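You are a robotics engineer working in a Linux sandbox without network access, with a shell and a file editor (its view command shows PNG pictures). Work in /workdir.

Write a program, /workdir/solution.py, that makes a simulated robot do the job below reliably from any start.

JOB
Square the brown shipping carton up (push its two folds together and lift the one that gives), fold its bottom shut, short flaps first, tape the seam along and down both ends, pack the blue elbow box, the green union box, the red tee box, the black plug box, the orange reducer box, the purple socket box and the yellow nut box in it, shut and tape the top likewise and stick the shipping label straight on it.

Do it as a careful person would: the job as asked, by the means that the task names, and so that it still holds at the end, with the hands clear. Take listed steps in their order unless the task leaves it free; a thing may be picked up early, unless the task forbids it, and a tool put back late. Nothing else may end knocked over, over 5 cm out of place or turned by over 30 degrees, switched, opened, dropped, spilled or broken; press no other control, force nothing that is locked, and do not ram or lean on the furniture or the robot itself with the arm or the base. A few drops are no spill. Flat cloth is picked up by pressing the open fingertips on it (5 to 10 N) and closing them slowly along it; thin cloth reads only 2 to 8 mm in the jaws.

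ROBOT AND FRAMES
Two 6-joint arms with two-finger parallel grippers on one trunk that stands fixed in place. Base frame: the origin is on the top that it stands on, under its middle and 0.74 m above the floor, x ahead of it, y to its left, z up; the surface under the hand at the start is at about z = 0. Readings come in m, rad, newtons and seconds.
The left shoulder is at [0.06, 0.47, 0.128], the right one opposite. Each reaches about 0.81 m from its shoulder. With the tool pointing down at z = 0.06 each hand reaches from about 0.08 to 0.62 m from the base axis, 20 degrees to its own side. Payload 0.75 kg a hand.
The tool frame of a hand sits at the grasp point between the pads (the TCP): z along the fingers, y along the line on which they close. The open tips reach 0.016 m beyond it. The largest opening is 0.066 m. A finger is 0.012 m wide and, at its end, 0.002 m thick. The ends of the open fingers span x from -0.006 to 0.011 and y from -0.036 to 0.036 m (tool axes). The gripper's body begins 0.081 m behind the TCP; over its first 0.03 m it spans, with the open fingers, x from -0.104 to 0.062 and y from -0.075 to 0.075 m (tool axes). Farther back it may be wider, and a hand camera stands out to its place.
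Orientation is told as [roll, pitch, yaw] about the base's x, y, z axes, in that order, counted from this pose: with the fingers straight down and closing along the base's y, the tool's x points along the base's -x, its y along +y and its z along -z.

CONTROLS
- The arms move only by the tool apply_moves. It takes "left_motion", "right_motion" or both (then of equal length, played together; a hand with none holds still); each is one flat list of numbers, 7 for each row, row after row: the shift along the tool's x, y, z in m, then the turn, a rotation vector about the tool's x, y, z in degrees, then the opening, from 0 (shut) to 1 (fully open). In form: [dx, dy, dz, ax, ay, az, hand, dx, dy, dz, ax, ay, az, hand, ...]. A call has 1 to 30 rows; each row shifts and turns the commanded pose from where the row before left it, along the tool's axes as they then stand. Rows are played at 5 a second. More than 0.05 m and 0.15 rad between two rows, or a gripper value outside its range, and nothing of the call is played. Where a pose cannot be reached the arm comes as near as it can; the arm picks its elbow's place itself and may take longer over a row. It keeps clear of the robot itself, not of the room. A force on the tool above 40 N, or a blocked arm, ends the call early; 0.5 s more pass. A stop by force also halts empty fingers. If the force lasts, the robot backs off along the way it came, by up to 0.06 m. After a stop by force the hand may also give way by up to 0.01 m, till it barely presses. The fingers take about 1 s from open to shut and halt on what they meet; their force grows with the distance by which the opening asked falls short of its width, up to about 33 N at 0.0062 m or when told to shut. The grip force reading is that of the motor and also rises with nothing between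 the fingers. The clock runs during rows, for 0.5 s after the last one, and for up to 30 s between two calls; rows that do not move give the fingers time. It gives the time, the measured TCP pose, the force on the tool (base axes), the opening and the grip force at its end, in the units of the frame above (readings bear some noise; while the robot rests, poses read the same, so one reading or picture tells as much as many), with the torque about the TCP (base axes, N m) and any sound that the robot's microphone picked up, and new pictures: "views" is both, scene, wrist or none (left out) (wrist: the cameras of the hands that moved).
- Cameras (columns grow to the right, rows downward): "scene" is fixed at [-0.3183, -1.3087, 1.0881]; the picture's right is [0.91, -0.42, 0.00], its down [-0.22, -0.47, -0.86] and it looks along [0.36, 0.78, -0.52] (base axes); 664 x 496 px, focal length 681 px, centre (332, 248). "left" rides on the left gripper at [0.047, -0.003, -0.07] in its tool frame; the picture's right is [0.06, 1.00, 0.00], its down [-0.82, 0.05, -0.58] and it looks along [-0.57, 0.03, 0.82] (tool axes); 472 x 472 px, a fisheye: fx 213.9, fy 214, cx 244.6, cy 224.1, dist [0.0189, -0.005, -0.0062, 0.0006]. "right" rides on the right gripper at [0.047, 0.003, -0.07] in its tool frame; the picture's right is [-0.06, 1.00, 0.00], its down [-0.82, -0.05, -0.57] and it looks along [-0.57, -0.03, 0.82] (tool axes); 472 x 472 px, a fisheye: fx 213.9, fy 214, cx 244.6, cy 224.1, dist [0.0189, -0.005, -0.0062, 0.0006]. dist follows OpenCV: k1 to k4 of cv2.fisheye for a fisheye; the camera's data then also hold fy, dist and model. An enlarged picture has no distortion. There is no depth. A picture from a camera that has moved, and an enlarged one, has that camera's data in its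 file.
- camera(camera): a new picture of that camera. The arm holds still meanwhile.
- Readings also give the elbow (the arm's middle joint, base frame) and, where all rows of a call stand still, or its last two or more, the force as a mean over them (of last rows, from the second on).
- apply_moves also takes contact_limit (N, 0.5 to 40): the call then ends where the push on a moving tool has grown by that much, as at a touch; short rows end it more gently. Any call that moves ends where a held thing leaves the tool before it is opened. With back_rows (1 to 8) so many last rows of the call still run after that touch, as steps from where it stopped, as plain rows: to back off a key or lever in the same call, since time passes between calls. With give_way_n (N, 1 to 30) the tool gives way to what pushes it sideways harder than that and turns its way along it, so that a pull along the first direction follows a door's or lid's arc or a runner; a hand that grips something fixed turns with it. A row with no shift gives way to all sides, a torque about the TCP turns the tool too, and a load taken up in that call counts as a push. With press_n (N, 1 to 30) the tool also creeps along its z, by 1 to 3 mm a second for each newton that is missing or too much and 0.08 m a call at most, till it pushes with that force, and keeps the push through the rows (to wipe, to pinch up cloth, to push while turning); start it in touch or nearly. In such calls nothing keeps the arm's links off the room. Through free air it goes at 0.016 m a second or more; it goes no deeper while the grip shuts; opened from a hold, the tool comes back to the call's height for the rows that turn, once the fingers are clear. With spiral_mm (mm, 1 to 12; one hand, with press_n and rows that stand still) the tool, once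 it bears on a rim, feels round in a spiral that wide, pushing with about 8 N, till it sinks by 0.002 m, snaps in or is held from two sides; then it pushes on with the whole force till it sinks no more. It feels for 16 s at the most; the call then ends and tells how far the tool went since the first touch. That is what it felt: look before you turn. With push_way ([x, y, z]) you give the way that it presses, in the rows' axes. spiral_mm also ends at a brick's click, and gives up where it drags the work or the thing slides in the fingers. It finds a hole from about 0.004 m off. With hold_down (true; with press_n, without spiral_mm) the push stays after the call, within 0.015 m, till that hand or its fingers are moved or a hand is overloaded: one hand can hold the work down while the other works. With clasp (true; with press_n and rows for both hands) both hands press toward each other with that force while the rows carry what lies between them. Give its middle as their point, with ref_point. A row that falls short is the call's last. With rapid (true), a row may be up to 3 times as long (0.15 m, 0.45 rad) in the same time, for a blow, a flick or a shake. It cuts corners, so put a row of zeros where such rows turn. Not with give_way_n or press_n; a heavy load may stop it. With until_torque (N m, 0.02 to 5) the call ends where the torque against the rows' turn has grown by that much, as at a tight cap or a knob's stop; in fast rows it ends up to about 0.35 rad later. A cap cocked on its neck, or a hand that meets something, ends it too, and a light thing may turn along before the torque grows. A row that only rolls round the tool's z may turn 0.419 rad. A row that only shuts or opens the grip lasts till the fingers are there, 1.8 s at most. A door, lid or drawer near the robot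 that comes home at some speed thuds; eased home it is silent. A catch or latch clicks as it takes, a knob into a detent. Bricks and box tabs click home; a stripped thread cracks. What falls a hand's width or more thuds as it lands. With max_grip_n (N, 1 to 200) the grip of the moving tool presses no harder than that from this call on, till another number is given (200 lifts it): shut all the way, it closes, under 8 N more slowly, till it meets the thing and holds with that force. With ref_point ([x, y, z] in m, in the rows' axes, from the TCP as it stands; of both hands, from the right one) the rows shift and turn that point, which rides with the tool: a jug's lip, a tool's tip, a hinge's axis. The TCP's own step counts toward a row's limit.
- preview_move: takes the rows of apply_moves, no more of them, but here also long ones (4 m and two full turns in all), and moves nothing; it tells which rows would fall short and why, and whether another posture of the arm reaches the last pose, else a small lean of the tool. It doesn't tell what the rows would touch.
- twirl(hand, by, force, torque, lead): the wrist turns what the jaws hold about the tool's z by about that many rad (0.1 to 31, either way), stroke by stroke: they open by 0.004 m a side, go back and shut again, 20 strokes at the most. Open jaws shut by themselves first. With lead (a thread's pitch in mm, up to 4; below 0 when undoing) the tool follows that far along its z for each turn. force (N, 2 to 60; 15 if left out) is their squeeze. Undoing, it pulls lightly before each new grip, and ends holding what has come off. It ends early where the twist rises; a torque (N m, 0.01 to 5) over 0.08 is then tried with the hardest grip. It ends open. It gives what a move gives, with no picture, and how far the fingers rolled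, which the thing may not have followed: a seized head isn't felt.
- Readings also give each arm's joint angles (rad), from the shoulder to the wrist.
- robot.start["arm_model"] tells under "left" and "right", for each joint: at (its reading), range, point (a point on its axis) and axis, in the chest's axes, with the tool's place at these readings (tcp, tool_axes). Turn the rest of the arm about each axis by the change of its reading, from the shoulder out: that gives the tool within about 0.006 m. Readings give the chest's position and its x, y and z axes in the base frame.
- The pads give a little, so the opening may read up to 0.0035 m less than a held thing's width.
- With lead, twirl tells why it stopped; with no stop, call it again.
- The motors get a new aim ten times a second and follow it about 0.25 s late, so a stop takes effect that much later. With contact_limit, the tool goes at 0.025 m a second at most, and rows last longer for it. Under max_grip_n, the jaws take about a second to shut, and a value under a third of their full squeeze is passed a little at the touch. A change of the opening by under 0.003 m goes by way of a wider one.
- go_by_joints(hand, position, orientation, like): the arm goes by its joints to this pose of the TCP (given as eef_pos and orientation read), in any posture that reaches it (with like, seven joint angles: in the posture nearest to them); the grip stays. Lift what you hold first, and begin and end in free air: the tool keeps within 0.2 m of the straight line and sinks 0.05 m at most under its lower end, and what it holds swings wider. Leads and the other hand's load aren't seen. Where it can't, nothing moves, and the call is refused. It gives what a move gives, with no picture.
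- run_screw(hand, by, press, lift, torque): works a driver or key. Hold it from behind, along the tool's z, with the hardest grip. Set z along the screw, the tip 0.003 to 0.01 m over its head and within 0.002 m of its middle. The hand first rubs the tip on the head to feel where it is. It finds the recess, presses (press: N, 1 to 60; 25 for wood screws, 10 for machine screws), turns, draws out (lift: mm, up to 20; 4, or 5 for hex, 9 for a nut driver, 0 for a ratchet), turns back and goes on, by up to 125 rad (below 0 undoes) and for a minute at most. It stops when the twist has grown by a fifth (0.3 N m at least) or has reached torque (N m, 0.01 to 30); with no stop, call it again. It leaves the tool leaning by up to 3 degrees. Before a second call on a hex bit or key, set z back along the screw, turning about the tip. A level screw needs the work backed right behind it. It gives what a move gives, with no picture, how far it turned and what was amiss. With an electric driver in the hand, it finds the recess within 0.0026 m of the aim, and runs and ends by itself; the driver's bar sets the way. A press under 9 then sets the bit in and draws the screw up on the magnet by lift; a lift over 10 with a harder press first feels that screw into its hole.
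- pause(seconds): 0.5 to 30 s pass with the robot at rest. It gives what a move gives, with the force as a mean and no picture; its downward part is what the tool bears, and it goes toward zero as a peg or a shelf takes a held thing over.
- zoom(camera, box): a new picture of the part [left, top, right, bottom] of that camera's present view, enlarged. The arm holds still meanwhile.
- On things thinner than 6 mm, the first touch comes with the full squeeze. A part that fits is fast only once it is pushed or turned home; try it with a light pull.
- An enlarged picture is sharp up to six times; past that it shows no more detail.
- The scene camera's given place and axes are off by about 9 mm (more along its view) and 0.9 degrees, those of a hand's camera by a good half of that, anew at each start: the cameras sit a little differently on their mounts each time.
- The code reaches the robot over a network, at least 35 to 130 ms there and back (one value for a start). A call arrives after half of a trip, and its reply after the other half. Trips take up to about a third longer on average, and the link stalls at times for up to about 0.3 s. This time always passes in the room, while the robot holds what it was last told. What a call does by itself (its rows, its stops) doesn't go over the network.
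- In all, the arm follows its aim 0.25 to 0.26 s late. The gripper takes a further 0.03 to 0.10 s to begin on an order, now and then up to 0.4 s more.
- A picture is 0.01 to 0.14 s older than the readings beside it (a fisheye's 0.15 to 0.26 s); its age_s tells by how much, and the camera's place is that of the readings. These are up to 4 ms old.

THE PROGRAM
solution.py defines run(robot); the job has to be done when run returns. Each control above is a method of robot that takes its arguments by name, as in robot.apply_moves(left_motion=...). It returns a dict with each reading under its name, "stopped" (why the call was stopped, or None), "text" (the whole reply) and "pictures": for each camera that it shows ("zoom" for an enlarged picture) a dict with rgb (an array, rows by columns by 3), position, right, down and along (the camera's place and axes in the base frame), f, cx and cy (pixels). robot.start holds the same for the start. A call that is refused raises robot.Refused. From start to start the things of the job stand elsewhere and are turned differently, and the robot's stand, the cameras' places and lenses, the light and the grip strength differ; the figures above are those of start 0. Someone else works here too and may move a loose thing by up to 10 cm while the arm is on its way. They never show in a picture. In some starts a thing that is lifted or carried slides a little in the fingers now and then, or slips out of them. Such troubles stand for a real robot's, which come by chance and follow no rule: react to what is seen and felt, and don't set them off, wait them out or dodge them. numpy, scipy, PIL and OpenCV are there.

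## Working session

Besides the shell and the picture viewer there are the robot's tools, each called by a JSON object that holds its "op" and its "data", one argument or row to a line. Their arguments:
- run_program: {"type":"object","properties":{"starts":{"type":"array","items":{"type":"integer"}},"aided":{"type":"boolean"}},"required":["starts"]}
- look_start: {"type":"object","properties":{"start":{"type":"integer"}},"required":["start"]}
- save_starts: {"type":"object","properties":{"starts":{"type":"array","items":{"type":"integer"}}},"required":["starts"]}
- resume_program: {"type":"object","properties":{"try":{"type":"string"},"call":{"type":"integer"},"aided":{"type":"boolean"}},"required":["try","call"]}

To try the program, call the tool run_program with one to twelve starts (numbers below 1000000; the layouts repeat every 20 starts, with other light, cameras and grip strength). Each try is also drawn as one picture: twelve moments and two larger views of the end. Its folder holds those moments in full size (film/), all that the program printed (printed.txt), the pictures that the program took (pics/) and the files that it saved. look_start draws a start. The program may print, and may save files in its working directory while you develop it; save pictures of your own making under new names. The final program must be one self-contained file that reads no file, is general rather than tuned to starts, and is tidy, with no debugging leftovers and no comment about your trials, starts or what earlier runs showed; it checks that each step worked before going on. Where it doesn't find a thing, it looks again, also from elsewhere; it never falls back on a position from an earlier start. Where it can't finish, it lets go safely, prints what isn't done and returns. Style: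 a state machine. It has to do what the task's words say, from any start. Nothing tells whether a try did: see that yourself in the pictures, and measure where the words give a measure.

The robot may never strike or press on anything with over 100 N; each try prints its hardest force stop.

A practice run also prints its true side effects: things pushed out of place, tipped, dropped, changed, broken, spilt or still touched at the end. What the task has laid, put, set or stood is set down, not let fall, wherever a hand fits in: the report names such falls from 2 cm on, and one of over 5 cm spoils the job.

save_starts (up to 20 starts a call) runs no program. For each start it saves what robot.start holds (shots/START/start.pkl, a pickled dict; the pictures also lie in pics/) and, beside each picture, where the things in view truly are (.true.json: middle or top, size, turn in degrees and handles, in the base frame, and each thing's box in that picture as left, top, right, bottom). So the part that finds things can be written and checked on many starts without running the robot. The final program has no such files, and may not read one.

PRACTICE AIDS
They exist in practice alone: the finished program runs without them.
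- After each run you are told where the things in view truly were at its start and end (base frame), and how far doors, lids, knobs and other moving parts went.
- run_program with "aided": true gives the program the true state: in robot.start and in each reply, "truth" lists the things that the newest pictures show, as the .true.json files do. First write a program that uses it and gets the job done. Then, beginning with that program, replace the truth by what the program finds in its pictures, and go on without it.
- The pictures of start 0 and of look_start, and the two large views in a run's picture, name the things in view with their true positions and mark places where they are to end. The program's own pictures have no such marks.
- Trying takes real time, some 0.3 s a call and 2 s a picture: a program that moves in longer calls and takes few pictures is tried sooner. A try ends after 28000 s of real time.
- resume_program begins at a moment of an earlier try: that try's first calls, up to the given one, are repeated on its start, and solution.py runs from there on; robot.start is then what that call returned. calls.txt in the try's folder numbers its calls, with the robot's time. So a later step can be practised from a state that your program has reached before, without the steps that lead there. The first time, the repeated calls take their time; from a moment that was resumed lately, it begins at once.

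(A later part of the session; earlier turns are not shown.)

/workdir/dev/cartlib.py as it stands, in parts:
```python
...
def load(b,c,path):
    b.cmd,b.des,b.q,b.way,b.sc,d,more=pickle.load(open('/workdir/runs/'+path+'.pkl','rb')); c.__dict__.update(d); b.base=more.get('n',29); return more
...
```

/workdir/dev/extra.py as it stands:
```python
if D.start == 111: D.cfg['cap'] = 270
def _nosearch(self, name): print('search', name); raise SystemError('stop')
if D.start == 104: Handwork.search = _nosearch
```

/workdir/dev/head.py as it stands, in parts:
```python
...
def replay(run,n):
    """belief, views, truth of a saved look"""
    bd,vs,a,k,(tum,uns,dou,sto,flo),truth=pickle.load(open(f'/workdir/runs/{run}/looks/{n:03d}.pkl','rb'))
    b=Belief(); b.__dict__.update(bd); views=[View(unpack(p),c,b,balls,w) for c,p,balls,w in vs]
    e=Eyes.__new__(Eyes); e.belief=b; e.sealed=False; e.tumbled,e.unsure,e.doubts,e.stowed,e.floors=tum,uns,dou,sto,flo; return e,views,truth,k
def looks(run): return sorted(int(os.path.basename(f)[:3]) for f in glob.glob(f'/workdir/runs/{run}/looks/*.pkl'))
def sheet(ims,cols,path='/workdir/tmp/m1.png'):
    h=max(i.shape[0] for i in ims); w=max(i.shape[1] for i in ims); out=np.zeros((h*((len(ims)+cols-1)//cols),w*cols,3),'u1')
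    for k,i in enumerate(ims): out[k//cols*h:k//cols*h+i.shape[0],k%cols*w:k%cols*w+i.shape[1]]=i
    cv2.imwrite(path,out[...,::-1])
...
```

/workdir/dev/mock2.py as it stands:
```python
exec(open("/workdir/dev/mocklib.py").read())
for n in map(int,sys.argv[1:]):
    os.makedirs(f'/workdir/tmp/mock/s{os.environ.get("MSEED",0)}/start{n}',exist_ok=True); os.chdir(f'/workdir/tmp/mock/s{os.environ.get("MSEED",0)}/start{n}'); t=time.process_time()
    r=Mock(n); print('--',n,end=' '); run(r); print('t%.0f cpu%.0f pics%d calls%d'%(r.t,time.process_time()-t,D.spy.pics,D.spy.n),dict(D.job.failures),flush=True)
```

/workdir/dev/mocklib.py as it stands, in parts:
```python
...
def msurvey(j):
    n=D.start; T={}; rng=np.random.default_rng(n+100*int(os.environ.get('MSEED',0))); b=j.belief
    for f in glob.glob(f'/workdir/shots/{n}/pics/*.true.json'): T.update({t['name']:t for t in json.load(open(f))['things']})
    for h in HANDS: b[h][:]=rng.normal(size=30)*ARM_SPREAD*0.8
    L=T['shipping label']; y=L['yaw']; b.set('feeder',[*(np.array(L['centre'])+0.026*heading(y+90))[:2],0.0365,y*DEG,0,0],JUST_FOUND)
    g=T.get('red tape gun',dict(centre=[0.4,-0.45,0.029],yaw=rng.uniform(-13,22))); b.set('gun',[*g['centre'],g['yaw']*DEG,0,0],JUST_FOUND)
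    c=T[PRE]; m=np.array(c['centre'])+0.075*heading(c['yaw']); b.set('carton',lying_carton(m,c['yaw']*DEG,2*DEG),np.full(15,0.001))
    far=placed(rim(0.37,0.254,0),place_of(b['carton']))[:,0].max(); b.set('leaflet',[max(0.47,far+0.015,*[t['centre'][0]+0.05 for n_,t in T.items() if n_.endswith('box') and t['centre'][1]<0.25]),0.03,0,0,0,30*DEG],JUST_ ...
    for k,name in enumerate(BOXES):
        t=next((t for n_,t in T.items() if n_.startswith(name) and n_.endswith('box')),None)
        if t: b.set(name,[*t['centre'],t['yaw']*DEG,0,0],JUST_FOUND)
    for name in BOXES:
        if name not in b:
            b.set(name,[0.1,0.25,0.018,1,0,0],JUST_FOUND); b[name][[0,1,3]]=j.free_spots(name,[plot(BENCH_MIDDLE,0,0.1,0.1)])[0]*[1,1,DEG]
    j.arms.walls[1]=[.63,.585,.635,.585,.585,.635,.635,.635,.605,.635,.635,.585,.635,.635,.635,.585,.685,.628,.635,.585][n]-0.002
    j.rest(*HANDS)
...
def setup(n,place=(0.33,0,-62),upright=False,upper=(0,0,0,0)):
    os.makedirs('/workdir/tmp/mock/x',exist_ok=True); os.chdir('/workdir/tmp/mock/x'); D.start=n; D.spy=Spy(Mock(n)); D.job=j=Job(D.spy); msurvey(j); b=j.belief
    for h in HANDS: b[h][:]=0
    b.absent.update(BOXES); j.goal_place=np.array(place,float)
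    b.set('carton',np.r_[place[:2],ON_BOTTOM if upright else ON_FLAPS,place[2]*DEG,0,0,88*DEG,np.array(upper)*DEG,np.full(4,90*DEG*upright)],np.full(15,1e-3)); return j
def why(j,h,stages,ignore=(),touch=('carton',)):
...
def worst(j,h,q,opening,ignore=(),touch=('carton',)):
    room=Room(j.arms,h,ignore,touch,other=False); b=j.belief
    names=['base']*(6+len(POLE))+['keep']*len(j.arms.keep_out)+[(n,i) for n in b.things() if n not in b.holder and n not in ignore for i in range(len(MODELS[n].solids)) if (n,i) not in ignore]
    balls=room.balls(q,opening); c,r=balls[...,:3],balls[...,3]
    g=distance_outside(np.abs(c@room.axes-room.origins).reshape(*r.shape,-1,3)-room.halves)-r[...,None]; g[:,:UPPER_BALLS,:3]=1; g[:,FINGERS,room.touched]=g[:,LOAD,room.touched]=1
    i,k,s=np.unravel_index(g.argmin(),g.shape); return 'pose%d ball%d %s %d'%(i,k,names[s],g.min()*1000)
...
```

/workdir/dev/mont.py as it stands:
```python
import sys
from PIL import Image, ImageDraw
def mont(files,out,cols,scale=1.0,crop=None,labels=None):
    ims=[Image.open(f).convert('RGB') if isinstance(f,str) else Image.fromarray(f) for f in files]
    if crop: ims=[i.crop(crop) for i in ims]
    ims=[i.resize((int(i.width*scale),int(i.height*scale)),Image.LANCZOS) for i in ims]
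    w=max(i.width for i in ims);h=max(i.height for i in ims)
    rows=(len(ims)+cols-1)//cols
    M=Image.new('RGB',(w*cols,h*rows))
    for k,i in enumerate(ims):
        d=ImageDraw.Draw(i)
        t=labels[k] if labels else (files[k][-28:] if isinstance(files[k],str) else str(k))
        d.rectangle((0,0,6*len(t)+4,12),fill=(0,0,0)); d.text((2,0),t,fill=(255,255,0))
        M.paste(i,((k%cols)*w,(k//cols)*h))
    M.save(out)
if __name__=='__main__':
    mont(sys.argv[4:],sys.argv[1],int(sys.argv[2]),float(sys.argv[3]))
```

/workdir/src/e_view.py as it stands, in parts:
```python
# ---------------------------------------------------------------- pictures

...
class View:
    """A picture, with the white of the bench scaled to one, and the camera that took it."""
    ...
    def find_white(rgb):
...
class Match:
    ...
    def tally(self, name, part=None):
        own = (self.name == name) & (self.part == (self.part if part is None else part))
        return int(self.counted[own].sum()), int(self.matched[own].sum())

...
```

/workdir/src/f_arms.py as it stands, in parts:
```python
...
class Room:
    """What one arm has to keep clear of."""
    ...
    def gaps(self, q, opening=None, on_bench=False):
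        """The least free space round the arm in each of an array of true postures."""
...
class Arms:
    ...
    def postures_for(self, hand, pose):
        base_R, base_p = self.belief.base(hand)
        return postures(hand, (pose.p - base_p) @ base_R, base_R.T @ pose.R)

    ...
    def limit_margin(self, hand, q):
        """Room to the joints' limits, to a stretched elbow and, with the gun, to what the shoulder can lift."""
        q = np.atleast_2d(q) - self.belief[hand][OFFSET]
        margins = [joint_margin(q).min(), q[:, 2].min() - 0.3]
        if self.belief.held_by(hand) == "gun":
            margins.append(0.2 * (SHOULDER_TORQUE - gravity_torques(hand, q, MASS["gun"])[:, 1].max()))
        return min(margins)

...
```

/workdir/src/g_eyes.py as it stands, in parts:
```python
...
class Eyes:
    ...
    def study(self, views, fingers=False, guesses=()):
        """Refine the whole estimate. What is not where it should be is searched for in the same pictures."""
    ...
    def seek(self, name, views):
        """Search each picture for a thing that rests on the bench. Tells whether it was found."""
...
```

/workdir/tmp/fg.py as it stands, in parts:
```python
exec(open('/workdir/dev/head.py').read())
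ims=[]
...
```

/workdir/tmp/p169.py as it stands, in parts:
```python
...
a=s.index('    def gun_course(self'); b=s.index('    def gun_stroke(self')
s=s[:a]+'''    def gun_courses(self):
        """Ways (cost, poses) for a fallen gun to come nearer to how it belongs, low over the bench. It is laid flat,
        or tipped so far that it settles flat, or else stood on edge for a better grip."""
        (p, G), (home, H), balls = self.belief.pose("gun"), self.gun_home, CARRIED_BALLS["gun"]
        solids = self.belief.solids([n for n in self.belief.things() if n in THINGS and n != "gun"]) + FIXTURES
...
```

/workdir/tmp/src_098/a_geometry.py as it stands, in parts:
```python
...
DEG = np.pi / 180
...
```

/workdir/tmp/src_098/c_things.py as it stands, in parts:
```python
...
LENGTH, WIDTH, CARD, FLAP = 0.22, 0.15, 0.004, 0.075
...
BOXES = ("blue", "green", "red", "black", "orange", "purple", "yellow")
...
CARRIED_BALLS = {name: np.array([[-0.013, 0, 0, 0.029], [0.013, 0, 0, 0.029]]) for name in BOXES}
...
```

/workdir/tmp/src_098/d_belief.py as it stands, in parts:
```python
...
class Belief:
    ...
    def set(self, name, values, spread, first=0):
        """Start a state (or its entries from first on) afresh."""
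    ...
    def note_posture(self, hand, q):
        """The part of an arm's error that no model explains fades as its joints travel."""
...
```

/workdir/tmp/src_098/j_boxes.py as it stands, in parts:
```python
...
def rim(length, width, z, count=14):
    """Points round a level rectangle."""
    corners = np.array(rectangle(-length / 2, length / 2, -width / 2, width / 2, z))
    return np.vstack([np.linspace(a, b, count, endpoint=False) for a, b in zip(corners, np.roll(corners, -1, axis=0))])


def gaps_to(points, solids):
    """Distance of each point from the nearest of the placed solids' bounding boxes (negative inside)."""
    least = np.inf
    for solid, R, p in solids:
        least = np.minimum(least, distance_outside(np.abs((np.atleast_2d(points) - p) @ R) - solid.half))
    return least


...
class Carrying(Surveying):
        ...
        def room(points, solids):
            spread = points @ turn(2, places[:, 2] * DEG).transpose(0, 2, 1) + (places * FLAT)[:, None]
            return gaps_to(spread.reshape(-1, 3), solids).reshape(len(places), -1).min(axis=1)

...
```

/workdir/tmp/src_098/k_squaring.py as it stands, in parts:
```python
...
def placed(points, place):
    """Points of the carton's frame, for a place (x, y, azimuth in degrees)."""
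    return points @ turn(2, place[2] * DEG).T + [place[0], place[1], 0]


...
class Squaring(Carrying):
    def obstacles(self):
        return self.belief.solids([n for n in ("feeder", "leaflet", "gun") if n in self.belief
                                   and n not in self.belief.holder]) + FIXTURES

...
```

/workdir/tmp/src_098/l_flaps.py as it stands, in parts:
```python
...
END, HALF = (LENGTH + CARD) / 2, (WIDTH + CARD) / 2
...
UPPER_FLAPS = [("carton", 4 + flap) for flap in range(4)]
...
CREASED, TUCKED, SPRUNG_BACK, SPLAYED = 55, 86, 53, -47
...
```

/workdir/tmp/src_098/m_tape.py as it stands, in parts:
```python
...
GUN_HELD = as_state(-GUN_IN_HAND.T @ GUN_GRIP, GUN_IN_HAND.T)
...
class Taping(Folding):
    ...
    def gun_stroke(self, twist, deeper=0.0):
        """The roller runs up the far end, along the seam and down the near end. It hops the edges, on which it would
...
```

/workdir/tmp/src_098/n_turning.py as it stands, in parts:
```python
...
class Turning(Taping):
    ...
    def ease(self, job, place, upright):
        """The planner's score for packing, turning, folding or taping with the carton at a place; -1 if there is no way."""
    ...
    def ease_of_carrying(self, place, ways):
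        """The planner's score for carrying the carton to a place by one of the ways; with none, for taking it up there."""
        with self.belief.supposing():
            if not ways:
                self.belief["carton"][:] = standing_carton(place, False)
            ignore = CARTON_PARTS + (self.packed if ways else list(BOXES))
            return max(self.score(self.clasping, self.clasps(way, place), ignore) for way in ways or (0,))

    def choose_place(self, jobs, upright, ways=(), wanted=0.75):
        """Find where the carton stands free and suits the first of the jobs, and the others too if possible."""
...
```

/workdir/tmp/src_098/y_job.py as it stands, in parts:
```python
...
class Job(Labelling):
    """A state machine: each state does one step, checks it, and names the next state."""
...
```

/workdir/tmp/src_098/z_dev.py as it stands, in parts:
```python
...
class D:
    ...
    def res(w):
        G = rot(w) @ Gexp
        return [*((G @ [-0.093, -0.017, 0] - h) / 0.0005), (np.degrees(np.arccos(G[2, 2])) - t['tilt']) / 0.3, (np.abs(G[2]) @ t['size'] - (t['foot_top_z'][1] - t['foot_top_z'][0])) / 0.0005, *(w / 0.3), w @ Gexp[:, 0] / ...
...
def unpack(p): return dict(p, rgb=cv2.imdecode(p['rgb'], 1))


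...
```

```bash
cd /workdir; cat runs/098_start102/printed.txt; tail -3 runs/098_start102/calls.txt; ls runs/098_start102/film; cat src/n_turning.py | sed -n 60,145p
```

```text
tape: an arm met something on its way
tape: the right arm has no way to do this
tape: the right arm has no way to do this
tape: the tape did not take on the far end
tape: the right arm has no way to do this
tape: the right arm has no way to do this
Not done: tape the top, stick the label on straight and flat
848 1512.7 s zoom
849 1515.9 s apply_moves
850 1520.9 s apply_moves
00_0s.png
01_47s.png
02_102s.png
03_147s.png
04_206s.png
05_358s.png
06_499s.png
07_782s.png
08_915s.png
09_1071s.png
10_1324s.png
11_1521s.png
        script.run("down", "leave", step=0.012)
        self.inspect("carton")

    def upright(self):
        return bool(self.belief["carton"][2] < (ON_BOTTOM + ON_FLAPS) / 2)

    def ease(self, job, place, upright):
        """The planner's score for packing, turning, folding or taping with the carton at a place; -1 if there is no way."""
        belief = self.belief
        with belief.supposing():
            if job == "turn":
                belief["carton"][:] = standing_carton(place, upright, 90, 90)
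                return self.ease_of_carrying(place, (1, -1)) + 0.2
            if job == "pack":
                belief["carton"][:] = standing_carton(place, upright, SPLAYED)
                return self.ease_of_packing() + 0.25
            if job == "fold":
                steps = [(self.creasing, self.CREASES, (0, 0), SHORT_FLAPS),
                         (self.straddling, self.STRADDLES, (0, CREASED), UPPER_FLAPS)]
            else:
                steps = [(self.stroking, self.STROKES, (SPRUNG_BACK, TUCKED), UPPER_FLAPS)]
                belief["gun"][:], belief.holder["gun"] = GUN_HELD, "right"
            scores = []
            for maker, variants, folds, flaps in steps:
                belief["carton"][:] = standing_carton(place, upright, *folds)
                scores.append(self.score(maker, variants, [*flaps, *BOXES], ["carton"]))
            return min(scores)

    def ease_of_carrying(self, place, ways):
        """The planner's score for carrying the carton to a place by one of the ways; with none, for taking it up there."""
        with self.belief.supposing():
            if not ways:
                self.belief["carton"][:] = standing_carton(place, False)
            ignore = CARTON_PARTS + (self.packed if ways else list(BOXES))
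            return max(self.score(self.clasping, self.clasps(way, place), ignore) for way in ways or (0,))

    def choose_place(self, jobs, upright, ways=(), wanted=0.75):
        """Find where the carton stands free and suits the first of the jobs, and the others too if possible."""
        obstacles = self.obstacles() + self.belief.solids([n for n in BOXES if ways and n not in self.packed])
        outline = np.vstack([rim(2 * END, 2 * HALF, z) for z in (0.01, 0.06)]
                            + [rim(2 * END, 2 * HALF + 2 * FLAP - 0.02, 0.11)] * upright)
        ranked = []
        grid = itertools.product(np.arange(0.29, 0.38, 0.02), np.arange(-0.06, 0.11, 0.02), range(-74, -33, 4))
        for place in map(np.array, grid):
            gap = gaps_to(placed(outline, place), obstacles).min()
            if gap > 0.01:
                ranked.append((0.1 * norm((place - WORK_PLACE) / [0.04, 0.05, 10]) + 25 * max(0, 0.03 - gap), place))
        best = np.inf, None
        for cost, place in sorted(ranked, key=lambda r: r[0])[:200]:
            for weight, job in zip((3, 1, 1.5), jobs):
                if cost < best[0]:
                    cost += weight * max(0, wanted - self.ease(job, place, upright))
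            if cost < best[0]:
                carrying = self.ease_of_carrying(place, ways)
                cost += 12 if carrying == -1 else 2 * max(0, 0.4 - carrying)
            best = min(best, (cost, place), key=lambda r: r[0])
        if best[0] > 12:
            raise Trouble("there is no room to work on the carton")
        return best[1]

    def suit_carton_to(self, *jobs):
        """Shift the carton if the first of the jobs is hard to do where it stands, or has proved so."""
        place, upright = place_of(self.belief["carton"]), self.upright()
        ease = self.ease(jobs[0], place, upright)
        if ease < (0.45 if jobs[0] == "tape" else 0.35) or self.cramped:
            goal = self.choose_place(jobs[:1] if self.cramped else jobs, upright, (0,), 0.95 if self.cramped else 0.75)
            if self.cramped or self.ease(jobs[0], goal, upright) > ease + 0.15:
                self.cramped = False
                self.carry_carton(goal, (0,))

    def suit_lying_carton(self):
        """Shift the opened carton if the left hand cannot well stand it up from where it lies."""
        state = self.belief["carton"]
        best = self.ease_of_standing_up(state) + 0.15, None
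        if best[0] > 0.4:
            return
        obstacles, outline = self.obstacles() + self.belief.solids(BOXES), rim(LENGTH + 0.02, FLAT_DEPTH, 0.03)
        for place in map(np.array, itertools.product((0.27, 0.3, 0.33), (0.1, 0.13, 0.16, 0.19), (-100, -90, -80))):
            if gaps_to(placed(outline, place), obstacles).min() > 0.012:
                ease = self.ease_of_standing_up(lying_carton(place, place[2] * DEG, state[SKEW]))
                if ease > best[0]:
                    best = max(best, (min(ease, self.ease_of_carrying(place, (0,)) + 0.3), place), key=lambda r: r[0])
        if best[1] is not None:
            self.carry_carton(best[1], (0,))
```

```bash
cd /workdir; cat > tmp/t1.py <<'E'
exec(open('/workdir/dev/head.py').read())
np.set_printoptions(precision=3,suppress=True,linewidth=200)
def rep2(run,n):
    bd,vs,a,k,(tum,uns,dou,sto,flo),truth=pickle.load(open(f'/workdir/runs/{run}/looks/{n:03d}.pkl','rb'))
    return bd,vs,k
e,views,truth,k=replay('099_start111',30); b=e.belief
white=View.find_white(pickle.load(open('shots/111/start.pkl','rb'))['pictures']['right']['rgb'].astype(np.float32))
for n in (30,32,34,37,39,41,43,45):
    bd,vs,k=rep2('099_start111',n)
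    b.note_posture('right',bd['read']['right'])
    views=[View(unpack(p),c,b,balls,white) for c,p,balls,w in vs]
    m=e.study(views,**k); print(n,{x[:4]:m.tally(x) for x in set(m.name.tolist())},e.unsure)
print(b['right'][:6]/DEG)
cv2.imwrite('tmp/m1.png',np.clip(views[0].rgb*200,0,255)[...,::-1])
for n in (7,23,25,27):
    e,views,truth,k=replay('099_start104',n); b=e.belief
    m=e.study(views,**k); r=e.seek('green',views); print(n,r,b['green'][:3],'black' in b,e.unsure, e.seek('black',views), b['black'][:3])
E
python3 tmp/t1.py; python3 dev/mont.py tmp/m2.png 2 0.9 runs/098_start102/film/08_915s.png runs/098_start102/film/09_1071s.png runs/098_start102/film/10_1324s.png runs/098_start102/film/11_1521s.png
```

```text
30 {'oran': (15, 11), 'purp': (14, 13), 'cart': (96, 95), 'red': (18, 17), 'yell': (14, 10), 'leaf': (19, 15), 'blue': (7, 7), 'righ': (56, 56), 'feed': (39, 25)} set()
32 {'oran': (14, 10), 'purp': (12, 10), 'cart': (102, 102), 'red': (13, 13), 'gun': (8, 7), 'yell': (14, 11), 'leaf': (11, 10), 'blue': (15, 14), 'feed': (33, 24)} set()
34 {'oran': (10, 7), 'purp': (7, 5), 'cart': (85, 79), 'gree': (8, 8), 'red': (16, 13), 'blac': (14, 11), 'yell': (12, 11), 'leaf': (7, 6), 'blue': (13, 12)} {'feeder'}
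37 {'oran': (14, 11), 'purp': (20, 15), 'cart': (94, 94), 'blac': (7, 7), 'red': (22, 21), 'gun': (33, 30), 'yell': (14, 10), 'blue': (16, 14), 'feed': (65, 46)} set()
39 {'oran': (14, 11), 'purp': (18, 18), 'cart': (86, 86), 'blac': (8, 5), 'red': (8, 8), 'yell': (16, 13), 'leaf': (2, 2), 'blue': (13, 13)} set()
41 {'oran': (14, 9), 'cart': (87, 81), 'blac': (16, 12), 'gree': (7, 6), 'yell': (12, 10), 'blue': (16, 15), 'feed': (8, 3)} set()
43 {'oran': (6, 5), 'cart': (29, 29), 'red': (5, 5), 'gun': (15, 15), 'leaf': (17, 14), 'righ': (56, 55), 'feed': (68, 64)} set()
45 {'cart': (42, 41), 'gun': (51, 46), 'leaf': (24, 21), 'blue': (2, 2), 'righ': (56, 53), 'feed': (81, 67)} set()
[-0.545 -0.985  0.025  1.86  -1.197  3.08 ]
7 False [0. 0. 0.] True set() False [0.252 0.435 0.018]
23 False [0. 0. 0.] True set() False [0.258 0.451 0.018]
25 True [0.261 0.454 0.018] False {'black'} True [0.061 0.331 0.018]
27 False [0. 0. 0.] True set() False [0.261 0.453 0.018][ WARN:0@1.017] global loadsave.cpp:1063 imwrite_ Unsupported depth image for selected encoder is fallbacked to CV_8U.
```

View /workdir/tmp/m2.png

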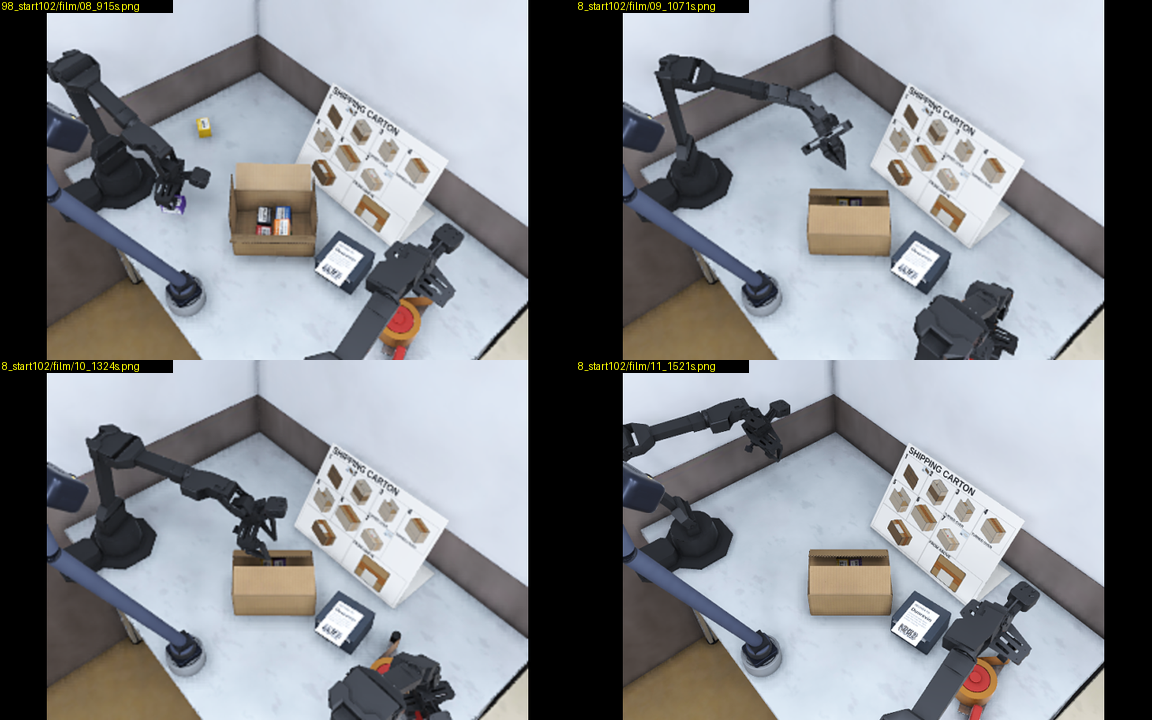

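```bash
cd /workdir; sed -i 's/,.628,.635,.585\]\[n\]/,.628,.635,.585][n%20]/' dev/mocklib.py; : > dev/extra.py; echo '{"truth":1,"snap":["tear"],"stop":[],"jolt":1,"seed":1,"cap":2950}' > tmp/cfg.json; cat > tmp/t1.py <<'E'
exec(open('/workdir/dev/mocklib.py').read())
import time
np.set_printoptions(precision=3,suppress=True,linewidth=200)
for n in (2,302,102):
    j=setup(n,upright=True); b=j.belief; print(n,b['feeder'][:4]*[1,1,1,1/DEG],b['leaflet'][:2])
j.packed.extend(BOXES)
outline = np.vstack([rim(2 * END, 2 * HALF, z) for z in (0.01, 0.06)]+[rim(2 * END, 2 * HALF + 2 * FLAP - 0.02, 0.11)])
b['feeder'][:2]=0.366,-0.222
t=time.time(); res=[]
for x in np.arange(0.21,0.42,0.02):
  for y in np.arange(-0.08,0.13,0.02):
    for yaw in range(-98,-29,4):
        pl=np.array([x,y,yaw])
        if gaps_to(placed(outline,pl),j.obstacles()).min()<0.01: continue
        e=Job.ease(j,'tape',pl,True)
        if e>0.3: res.append((e,pl))
res.sort(key=lambda r:-r[0]); print(time.time()-t,len(res))
for e,pl in res[:40]: print(round(e,2),pl,round(j.ease('fold',pl,True),2),round(j.ease('pack',pl,True),2))
print('in grid'); 
for e,pl in [r for r in res if 0.285<r[1][0]<0.38 and -75<r[1][2]][:6]: print(round(e,2),pl)
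E
python3 tmp/t1.py; grep -n "WORK_PLACE =" src/*.py; nproc
```

```text
2 [  0.366  -0.222   0.036 -94.   ] [0.496 0.03 ]
302 [  0.366  -0.222   0.036 -94.   ] [0.496 0.03 ]
102 [  0.366  -0.222   0.036 -94.   ] [0.496 0.03 ]
11.876397371292114 45
0.89 [  0.35   0.02 -34.  ] -1 0.76
0.89 [  0.35   0.   -38.  ] 0.36 0.76
0.89 [  0.33   0.02 -34.  ] 0.14 0.76
0.89 [  0.33   0.   -38.  ] 0.78 0.76
0.89 [  0.35   0.02 -30.  ] -1 0.76
0.89 [  0.35   0.   -34.  ] -1 0.76
0.89 [  0.33  -0.02 -42.  ] 0.95 0.75
0.89 [  0.35  -0.02 -38.  ] 0.65 0.68
0.89 [  0.33   0.   -34.  ] 0.36 0.76
0.89 [  0.33  -0.02 -38.  ] 0.79 0.75
0.89 [  0.35  -0.02 -42.  ] 0.79 0.68
0.89 [  0.35   0.   -30.  ] -1 0.75
0.89 [  0.35  -0.02 -34.  ] 0.23 0.68
0.89 [  0.35  -0.02 -30.  ] -1 0.68
0.87 [  0.35   0.04 -30.  ] -1 0.76
0.87 [  0.33   0.04 -30.  ] -1 0.76
0.87 [  0.31   0.04 -30.  ] -1 0.76
0.87 [  0.33   0.02 -30.  ] -1 0.76
0.82 [  0.33  -0.02 -34.  ] 0.59 0.75
0.79 [  0.31   0.02 -34.  ] 0.36 0.76
0.78 [  0.33   0.   -42.  ] 0.92 0.76
0.74 [  0.35   0.   -42.  ] 0.78 0.76
0.72 [  0.31   0.   -38.  ] 0.93 0.76
0.72 [  0.31   0.02 -38.  ] 0.79 0.76
0.71 [  0.31  -0.02 -38.  ] 0.95 0.75
0.7 [  0.31   0.   -42.  ] 0.96 0.76
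0.7 [  0.33   0.02 -38.  ] 0.47 0.76
0.66 [  0.35   0.02 -38.  ] 0.23 0.76
0.66 [  0.33   0.   -30.  ] -1 0.75
0.65 [  0.31   0.04 -34.  ] 0.31 0.76
0.63 [  0.33   0.04 -34.  ] -1 0.76
0.59 [  0.35   0.04 -34.  ] -1 0.76
0.58 [  0.33  -0.02 -30.  ] 0.14 0.75
0.57 [  0.31   0.06 -30.  ] -1 0.76
0.55 [  0.33   0.06 -30.  ] -1 0.76
0.53 [  0.31   0.   -34.  ] 0.78 0.76
0.52 [  0.35   0.06 -30.  ] -1 0.76
0.48 [  0.31   0.   -46.  ] 0.81 0.76
0.45 [  0.33   0.   -46.  ] 0.82 0.76
0.41 [  0.35   0.   -46.  ] 0.74 0.76
in grid
0.89 [  0.35   0.02 -34.  ]
0.89 [  0.35   0.   -38.  ]
0.89 [  0.33   0.02 -34.  ]
0.89 [  0.33   0.   -38.  ]
0.89 [  0.35   0.02 -30.  ]
0.89 [  0.35   0.   -34.  ]
2
```

```bash
cd /workdir; sed -n 60,80p dev/mocklib.py; for r in 095_start84 098_start100 094_start70; do ls -l --time-style=full-iso runs/$r/solution.py runs/$r/film.png 2>/dev/null | awk '{print $7,$9}'; done; grep -h END runs/095_start*/log.txt | cut -c1-80; ls runs/098_start102/pics | tail -60 | grep png | tr '\n' ' '; grep -n "^WORK_PLACE\|WORK_PLACE," src/*.py; sed -n 1,60p src/n_turning.py
```

```text
            path.append(a.solve(h,p,path[-1]))
            if path[-1] is None: break
        if path[-1] is None: out.append('lost@%s%d'%names[len(path)-1]); continue
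        P=np.array(path); m=np.minimum(P-JOINT_LOW,JOINT_HIGH-P); m[:,2]=np.minimum(m[:,2],P[:,2]-0.3); m=np.column_stack([m,np.abs(P[:,4])-0.06]); i,k=np.unravel_index(m.argmin(),m.shape)
        g=room.gaps(P,np.array([p.opening or 0 for p in poses]),True); out.append('m%.2f j%d@%s%d g%d@%s%d'%(m.min(),k,*names[i],g.min()*1000,*names[g.argmin()]))
    return ' | '.join(out) or 'out of reach'
def loadck(run,name):
    n=int(run.split('start')[1]); f=sorted(glob.glob(f'/workdir/runs/{run}/ck_*{name}*.pkl'))[0]
    os.makedirs('/workdir/tmp/mock/x',exist_ok=True); os.chdir('/workdir/tmp/mock/x'); D.start=n; D.spy=Spy(Mock(n%20)); D.job=job=Job(D.spy)
    _,_,j,a,e,b,whole=pickle.load(open(f,'rb')); job.__dict__.update(j); job.arms.__dict__.update(a); job.eyes.__dict__.update(e); job.belief.__dict__.update(b); job.eyes.stowed=job.packed
    return job
def show(j):
    for n in j.belief.things():
        if n in THINGS: print(n,mm(j.belief.pose(n)[0]),(j.belief[n][3:6]/DEG).round(),end='; ')
    print('walls',j.arms.walls)
Taping.tape_cover=lambda s,v:[1,1,1]
def worst(j,h,q,opening,ignore=(),touch=('carton',)):
    room=Room(j.arms,h,ignore,touch,other=False); b=j.belief
    names=['base']*(6+len(POLE))+['keep']*len(j.arms.keep_out)+[(n,i) for n in b.things() if n not in b.holder and n not in ignore for i in range(len(MODELS[n].solids)) if (n,i) not in ignore]
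    balls=room.balls(q,opening); c,r=balls[...,:3],balls[...,3]
    g=distance_outside(np.abs(c@room.axes-room.origins).reshape(*r.shape,-1,3)-room.halves)-r[...,None]; g[:,:UPPER_BALLS,:3]=1; g[:,FINGERS,room.touched]=g[:,LOAD,room.touched]=1
00:00:00.000000000 runs/095_start84/film.png
13:20:18.522139823 runs/095_start84/solution.py
00:00:00.000000000 runs/098_start100/film.png
15:06:46.705552174 runs/098_start100/solution.py
00:00:00.000000000 runs/094_start70/film.png
12:06:28.669412477 runs/094_start70/solution.py
#639 t1239 END cpu 89 pics 236 real 2356 {('tape', 'bottom', 0): 1}
#647 t1152 END cpu 88 pics 239 real 2244 {}
#648 t1229 END cpu 75 pics 240 real 2271 {}
#592 t1116 END cpu 63 pics 212 real 2091 {}
#565 t973 END cpu 51 pics 253 real 1902 {('return_gun', 'bottom', 0): 5}
#609 t1125 END cpu 62 pics 218 real 2115 {('pack', 'top', 4): 1}
#611 t1112 END cpu 64 pics 224 real 2119 {}
#978 t1599 END cpu 109 pics 414 real 2816 {('return_gun', 'top', 7): 5}
#610 t1115 END cpu 65 pics 221 real 2133 {}
#651 t1227 END cpu 61 pics 233 real 2254 {('survey', 'bottom', 0): 1, ('take_gun
#648 t1176 END cpu 84 pics 236 real 2191 {}
#1079 t1664 END cpu 121 pics 487 real 2981 {('tape', 'top', 7): 1, ('take_gun', 
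842_zoom.png 847_right.png 848_zoom.png 851_left.png 852_right.png 853_zoom.png 860_left.png 861_right.png 862_zoom.png 864_right.png 865_zoom.png 868_right.png 869_zoom.png 884_right.png 885_left.png 886_zoom.png 887_right.png 888_zoom.png 891_right.png 892_zoom.png 894_right.png 895_zoom.png 896_right.png 897_zoom.png 899_right.png 900_zoom.png 901_right.png 902_zoom.png 907_right.png 908_zoom.png src/n_turning.py:4:WORK_PLACE, TURNING_PLACE = np.array([0.33, -0.025, -52]), np.array([0.31, -0.04, 0.23])
# ---------------------------------------------------------------- moving the carton between both hands

CARTON_PARTS = [("carton", part) for part in range(12)]
WORK_PLACE, TURNING_PLACE = np.array([0.33, -0.025, -52]), np.array([0.31, -0.04, 0.23])
CLASP_BELOW = 0.011


class Turning(Taping):
    def clasping(self, hand, flip, slant, steep, way, goal):
        """The open fingertips press on both end walls and carry the carton to a place, rolling it over on the way."""
        state = self.belief["carton"]
        first, azimuth = state[:3] - CLASP_BELOW * Z * (-1 if self.upright() else 1), state[3] / DEG
        last = np.r_[goal[:2], ON_BOTTOM + CLASP_BELOW if way else first[2]]
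        squeeze = (0.01 if way else 0.006) - 0.0015 * min(2, self.failures[self.task()])

        def at(middle, azimuth, pitch=steep, roll=0.0, gap=-squeeze):
            site = Site(np.r_[middle, azimuth * DEG], hand)
            R = rot(heading(azimuth) * slant * DEG) @ site.axes(0, pitch, roll * SIDE[hand] + 180 * flip)
            return tip_pose(site.point(-END - CARD / 2 - gap - 0.006 * np.sin(pitch * DEG), 0, 0), R, FULL_OPENING)

        def toward(low, azimuth, t, share, roll):
            return at(low + t * (TURNING_PLACE - low), azimuth + t * (-85 - azimuth), share * steep, roll)

        swing, turned = ((0, 1), (0.3, 1), (0.6, 1), (1, 0.9), (1, 0.45)), 180 * way
        if way:
            carry = ([toward(first + 0.09 * Z, azimuth, t, share, 0) for t, share in swing]
                     + [at(TURNING_PLACE, -85, 0, way * roll) for roll in range(0, 181, 20)]
                     + [toward(last + 0.075 * Z, goal[2], t, share, turned) for t, share in swing[::-1]])
        else:
            carry = [at(first + t * (last - first) + 0.014 * Z, azimuth + t * wrap(goal[2] - azimuth, 360)) for t in (0, 0.5, 1)]
        return {"hover": [at(first + 0.05 * Z, azimuth, gap=0.035)], "meet": [at(first, azimuth, gap=0.02)],
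                "squeeze": [at(first, azimuth)], "carry": carry,
                "down": [at(last - (0.004 if way else 0.001) * Z, goal[2], roll=turned)],
                "leave": [at(last, goal[2], roll=turned, gap=0.018), at(last + 0.07 * Z, goal[2], roll=turned, gap=0.035)]}

    @staticmethod
    def clasps(way, goal):
        return dict.fromkeys(HANDS, [(abs(slant) / 200 + (steep - 44) / 25, flip, slant, steep, way, goal) for flip in (0, 1)
                                     for slant in (0, 20, -20, 35, -35, 50, -50) for steep in (44, 52)[:1 if way else 2]])

    def carry_carton(self, goal, ways):
        """Bring the carton to a place: rolled over by one of the ways (1, -1), or as it is (0)."""
        belief = self.belief
        ignore = CARTON_PARTS + self.packed
        variants = self.easiest(self.clasping, [self.clasps(way, goal) for way in ways], ignore)
        script = self.prepare("carton", self.clasping, variants, ignore)
        script.run("meet", step=0.016, slack=0.012)
        script.run("squeeze", step=0.008)
        before = belief["carton"].copy()
        after = standing_carton(goal, True, skew=np.pi - before[SKEW])
        if ways == (0,):
            after[2], after[4:] = before[2], before[4:]
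        belief.set("carton", after, np.r_[carton_noise(0.008, 4, 1.5, [1.5] * 4, 0.2, 0.001), np.full(4, 0.01)])
        self.eyes.doubts = [before]
        for name in set(self.packed) & set(belief.things()):
            p, R = belief.pose(name)
            moved = turn(2, after[3] - before[3])
            belief.set(name, as_state(after[:3] + moved @ (p - before[:3]), moved @ R), JUST_FOUND)
        script.run("carry", step=0.016)
        script.run("down", "leave", step=0.012)
```

View /workdir/runs/098_start102/film.png

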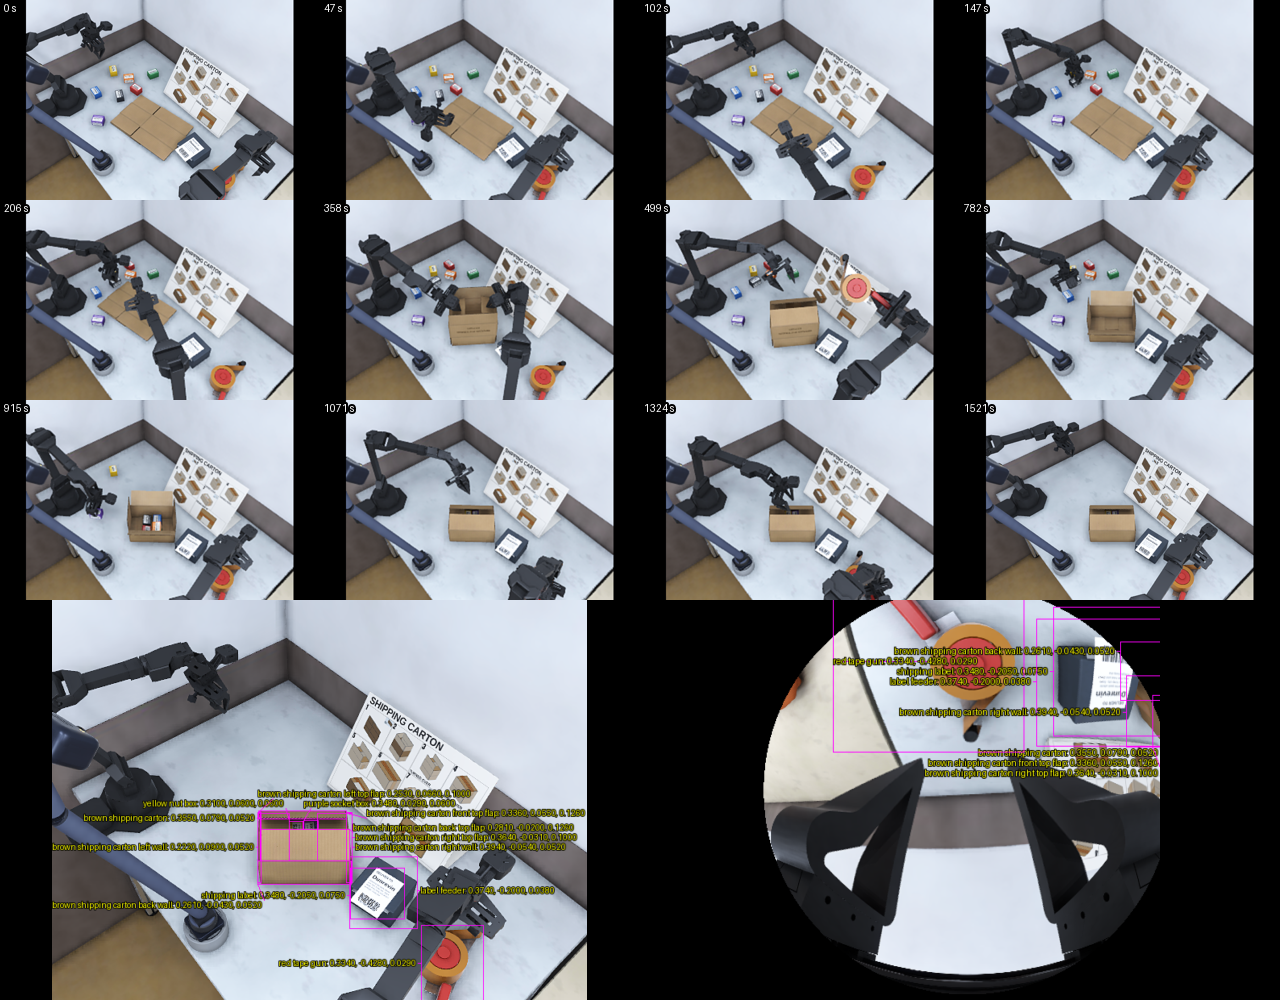

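```bash
cd /workdir; cat > tmp/t1.py <<'E'
exec(open('/workdir/dev/mocklib.py').read())
import time
np.set_printoptions(precision=3,suppress=True,linewidth=200)
j=setup(102,place=(0.308,0.018,-40),upright=True,upper=(SPRUNG_BACK,TUCKED)*2); b=j.belief
j.packed.extend(BOXES)
outline = np.vstack([rim(2 * END, 2 * HALF, z) for z in (0.01, 0.06)]+[rim(2 * END, 2 * HALF + 2 * FLAP - 0.02, 0.11)])
b['feeder'][[0,1,3]]=0.374,-0.200,-110*DEG
res=[]
for x in np.arange(0.27,0.42,0.02):
  for y in np.arange(-0.08,0.13,0.02):
    for yaw in range(-78,-17,4):
        pl=np.array([x,y,yaw])
        if gaps_to(placed(outline,pl),j.obstacles()).min()<0.01: continue
        e=Job.ease(j,'tape',pl,True)
        if e>0.1: res.append((e,pl))
res.sort(key=lambda r:-r[0])
for e,pl in res[:50]: print(round(e,2),pl,round(j.ease('fold',pl,True),2),round(j.ease_of_carrying(pl,(0,)),2))
print(j.choose_place(('tape',),True,(0,),0.95))
b["gun"][:], b.holder["gun"] = GUN_HELD, "right"
print(why(j,'right',j.gun_stroke(14),UPPER_FLAPS))
st=j.gun_stroke(14); a=j.arms; room=Room(a,'right',UPPER_FLAPS,('carton',),other=False)
for n,ps in st.items():
    for p in ps:
        for q in a.postures_for('right',p)[:1]: print(n,(room.gaps(q,0.024,True)*1000).round(),round(a.limit_margin('right',q),2),worst(j,'right',q,0.024,UPPER_FLAPS))
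print(CARRIED_BALLS['gun'])
E
python3 tmp/t1.py; grep -n "class Feeder" -A14 src/c_things.py;  grep -n "FEEDER" src/c_things.py
```

```text
0.89 [  0.35   0.02 -34.  ] -1 -1
0.89 [  0.35   0.   -38.  ] 0.36 -1
0.89 [  0.33   0.02 -34.  ] 0.14 -1
0.89 [  0.35   0.02 -30.  ] -1 -1
0.89 [  0.35   0.   -34.  ] -1 -1
0.89 [  0.33   0.   -34.  ] 0.36 -1
0.89 [  0.35   0.   -30.  ] -1 -1
0.89 [  0.35   0.   -26.  ] -1 -1
0.89 [  0.35   0.   -22.  ] -1 -1
0.89 [  0.35  -0.02 -26.  ] -1 -1
0.89 [  0.35  -0.02 -22.  ] -1 -1
0.89 [  0.35   0.02 -22.  ] -1 -1
0.89 [  0.33  -0.02 -18.  ] -1 -1
0.87 [  0.35   0.04 -30.  ] -1 -1
0.87 [  0.33   0.06 -26.  ] -1 -1
0.87 [  0.33   0.04 -30.  ] -1 -1
0.87 [  0.35  -0.02 -18.  ] -1 -1
0.87 [  0.31   0.04 -30.  ] -1 -1
0.87 [  0.35   0.04 -26.  ] -1 -1
0.87 [  0.33   0.04 -26.  ] -1 -1
0.87 [  0.33   0.02 -30.  ] -1 -1
0.87 [  0.35   0.02 -26.  ] -1 -1
0.84 [  0.35   0.   -18.  ] -1 -1
0.81 [  0.31   0.08 -22.  ] -1 -1
0.8 [  0.35   0.06 -26.  ] -1 -1
0.79 [  0.31   0.06 -26.  ] -1 -1
0.79 [  0.31   0.02 -34.  ] 0.36 -1
0.78 [  0.33   0.06 -22.  ] -1 -1
0.72 [  0.31   0.02 -38.  ] 0.79 0.55
0.7 [  0.33   0.02 -38.  ] 0.47 -1
0.7 [  0.35   0.04 -22.  ] -1 -1
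0.66 [  0.35   0.02 -38.  ] 0.23 -1
0.66 [  0.33   0.   -30.  ] -1 -1
0.65 [  0.31   0.04 -34.  ] 0.31 -1
0.63 [  0.33   0.04 -34.  ] -1 -1
0.59 [  0.33   0.   -18.  ] -1 -1
0.59 [  0.35   0.02 -18.  ] -1 -1
0.59 [  0.35   0.04 -34.  ] -1 -1
0.57 [  0.31   0.06 -30.  ] -1 -1
0.57 [  0.33   0.02 -26.  ] -1 -1
0.55 [  0.33   0.06 -30.  ] -1 -1
0.55 [  0.33   0.02 -18.  ] -1 -1
0.55 [  0.33   0.04 -18.  ] -1 -1
0.54 [  0.33   0.04 -22.  ] -1 -1
0.52 [  0.33  -0.02 -22.  ] -1 -1
0.52 [  0.35   0.06 -30.  ] -1 -1
0.5 [  0.31   0.08 -26.  ] -1 -1
0.49 [  0.33   0.   -26.  ] -1 -1
0.49 [  0.33   0.08 -22.  ] -1 -1
0.48 [  0.33   0.   -22.  ] -1 -1
[  0.33   0.02 -42.  ]
lost@lower1 | m0.58 j4@stick0 g12@meet0
hover [97.] 0.21 pose0 ball29 ('leaflet', 0) 97
lower [58.] -0.0 pose0 ball35 ('feeder', 0) 57
lower [45.] 0.02 pose0 ball35 ('feeder', 0) 44
touch [52.] 0.06 pose0 ball35 ('feeder', 0) 51
stick [63.] -0.08 pose0 ball9 ('feeder', 1) 63
stick [66.] -0.08 pose0 ball9 ('feeder', 1) 66
climb [67.] -0.08 pose0 ball9 ('feeder', 1) 67
climb [90.] -0.06 pose0 ball35 ('feeder', 0) 89
climb [74.] -0.07 pose0 ball35 ('feeder', 0) 73
edge [81.] -0.06 pose0 ball35 ('feeder', 0) 81
edge [68.] -0.06 pose0 ball35 ('feeder', 0) 67
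edge [79.] -0.05 pose0 ball35 ('feeder', 0) 78
along [90.] 0.31 pose0 ball22 ('carton', 0) 103
over [93.] 0.38 pose0 ball9 base 103
over [74.] 0.34 pose0 ball9 base 81
tilt [52.] 0.26 pose0 ball9 base 60
tilt [26.] 0.17 pose0 ball9 base 33
meet [13.] 0.13 pose0 ball9 base 20
meet [16.] 0.14 pose0 ball9 base 23
down [31.] 0.18 pose0 ball9 base 39
down [23.] 0.16 pose0 ball9 base 30
off [20.] 0.15 pose0 ball9 base 28
tear [53.] 0.25 pose0 ball9 base 61
tear [100.] 0.47 pose0 ball9 base 131
leave [100.] 0.4 pose0 ball9 base 187
[[-0.138 -0.017  0.     0.02 ]
 [-0.1   -0.017  0.     0.02 ]
 [ 0.059  0.009  0.     0.038]
 [ 0.042  0.032  0.     0.038]
 [ 0.016  0.024  0.     0.038]
 [ 0.016 -0.005  0.     0.038]
 [ 0.042 -0.013  0.     0.038]
 [ 0.1   -0.025  0.     0.028]
 [ 0.141 -0.05  -0.016  0.013]
 [ 0.141 -0.05   0.016  0.013]]
133:FEEDER_SIZE, LABEL_ON_FEEDER = np.array([0.117, 0.1065, 0.073]), np.array([0, -0.026, 0.039])
157:FEEDER_BODY, SHEET = (cuboid(*FEEDER_SIZE, "slate"), (0, 0.0043, 0)), cuboid(LABEL_WIDTH, LABEL_LENGTH, 0.001, "paper")
158:MODELS["feeder"], MODELS["bare feeder"] = Rigid(FEEDER_BODY, (SHEET, LABEL_ON_FEEDER)), Rigid(FEEDER_BODY)
```

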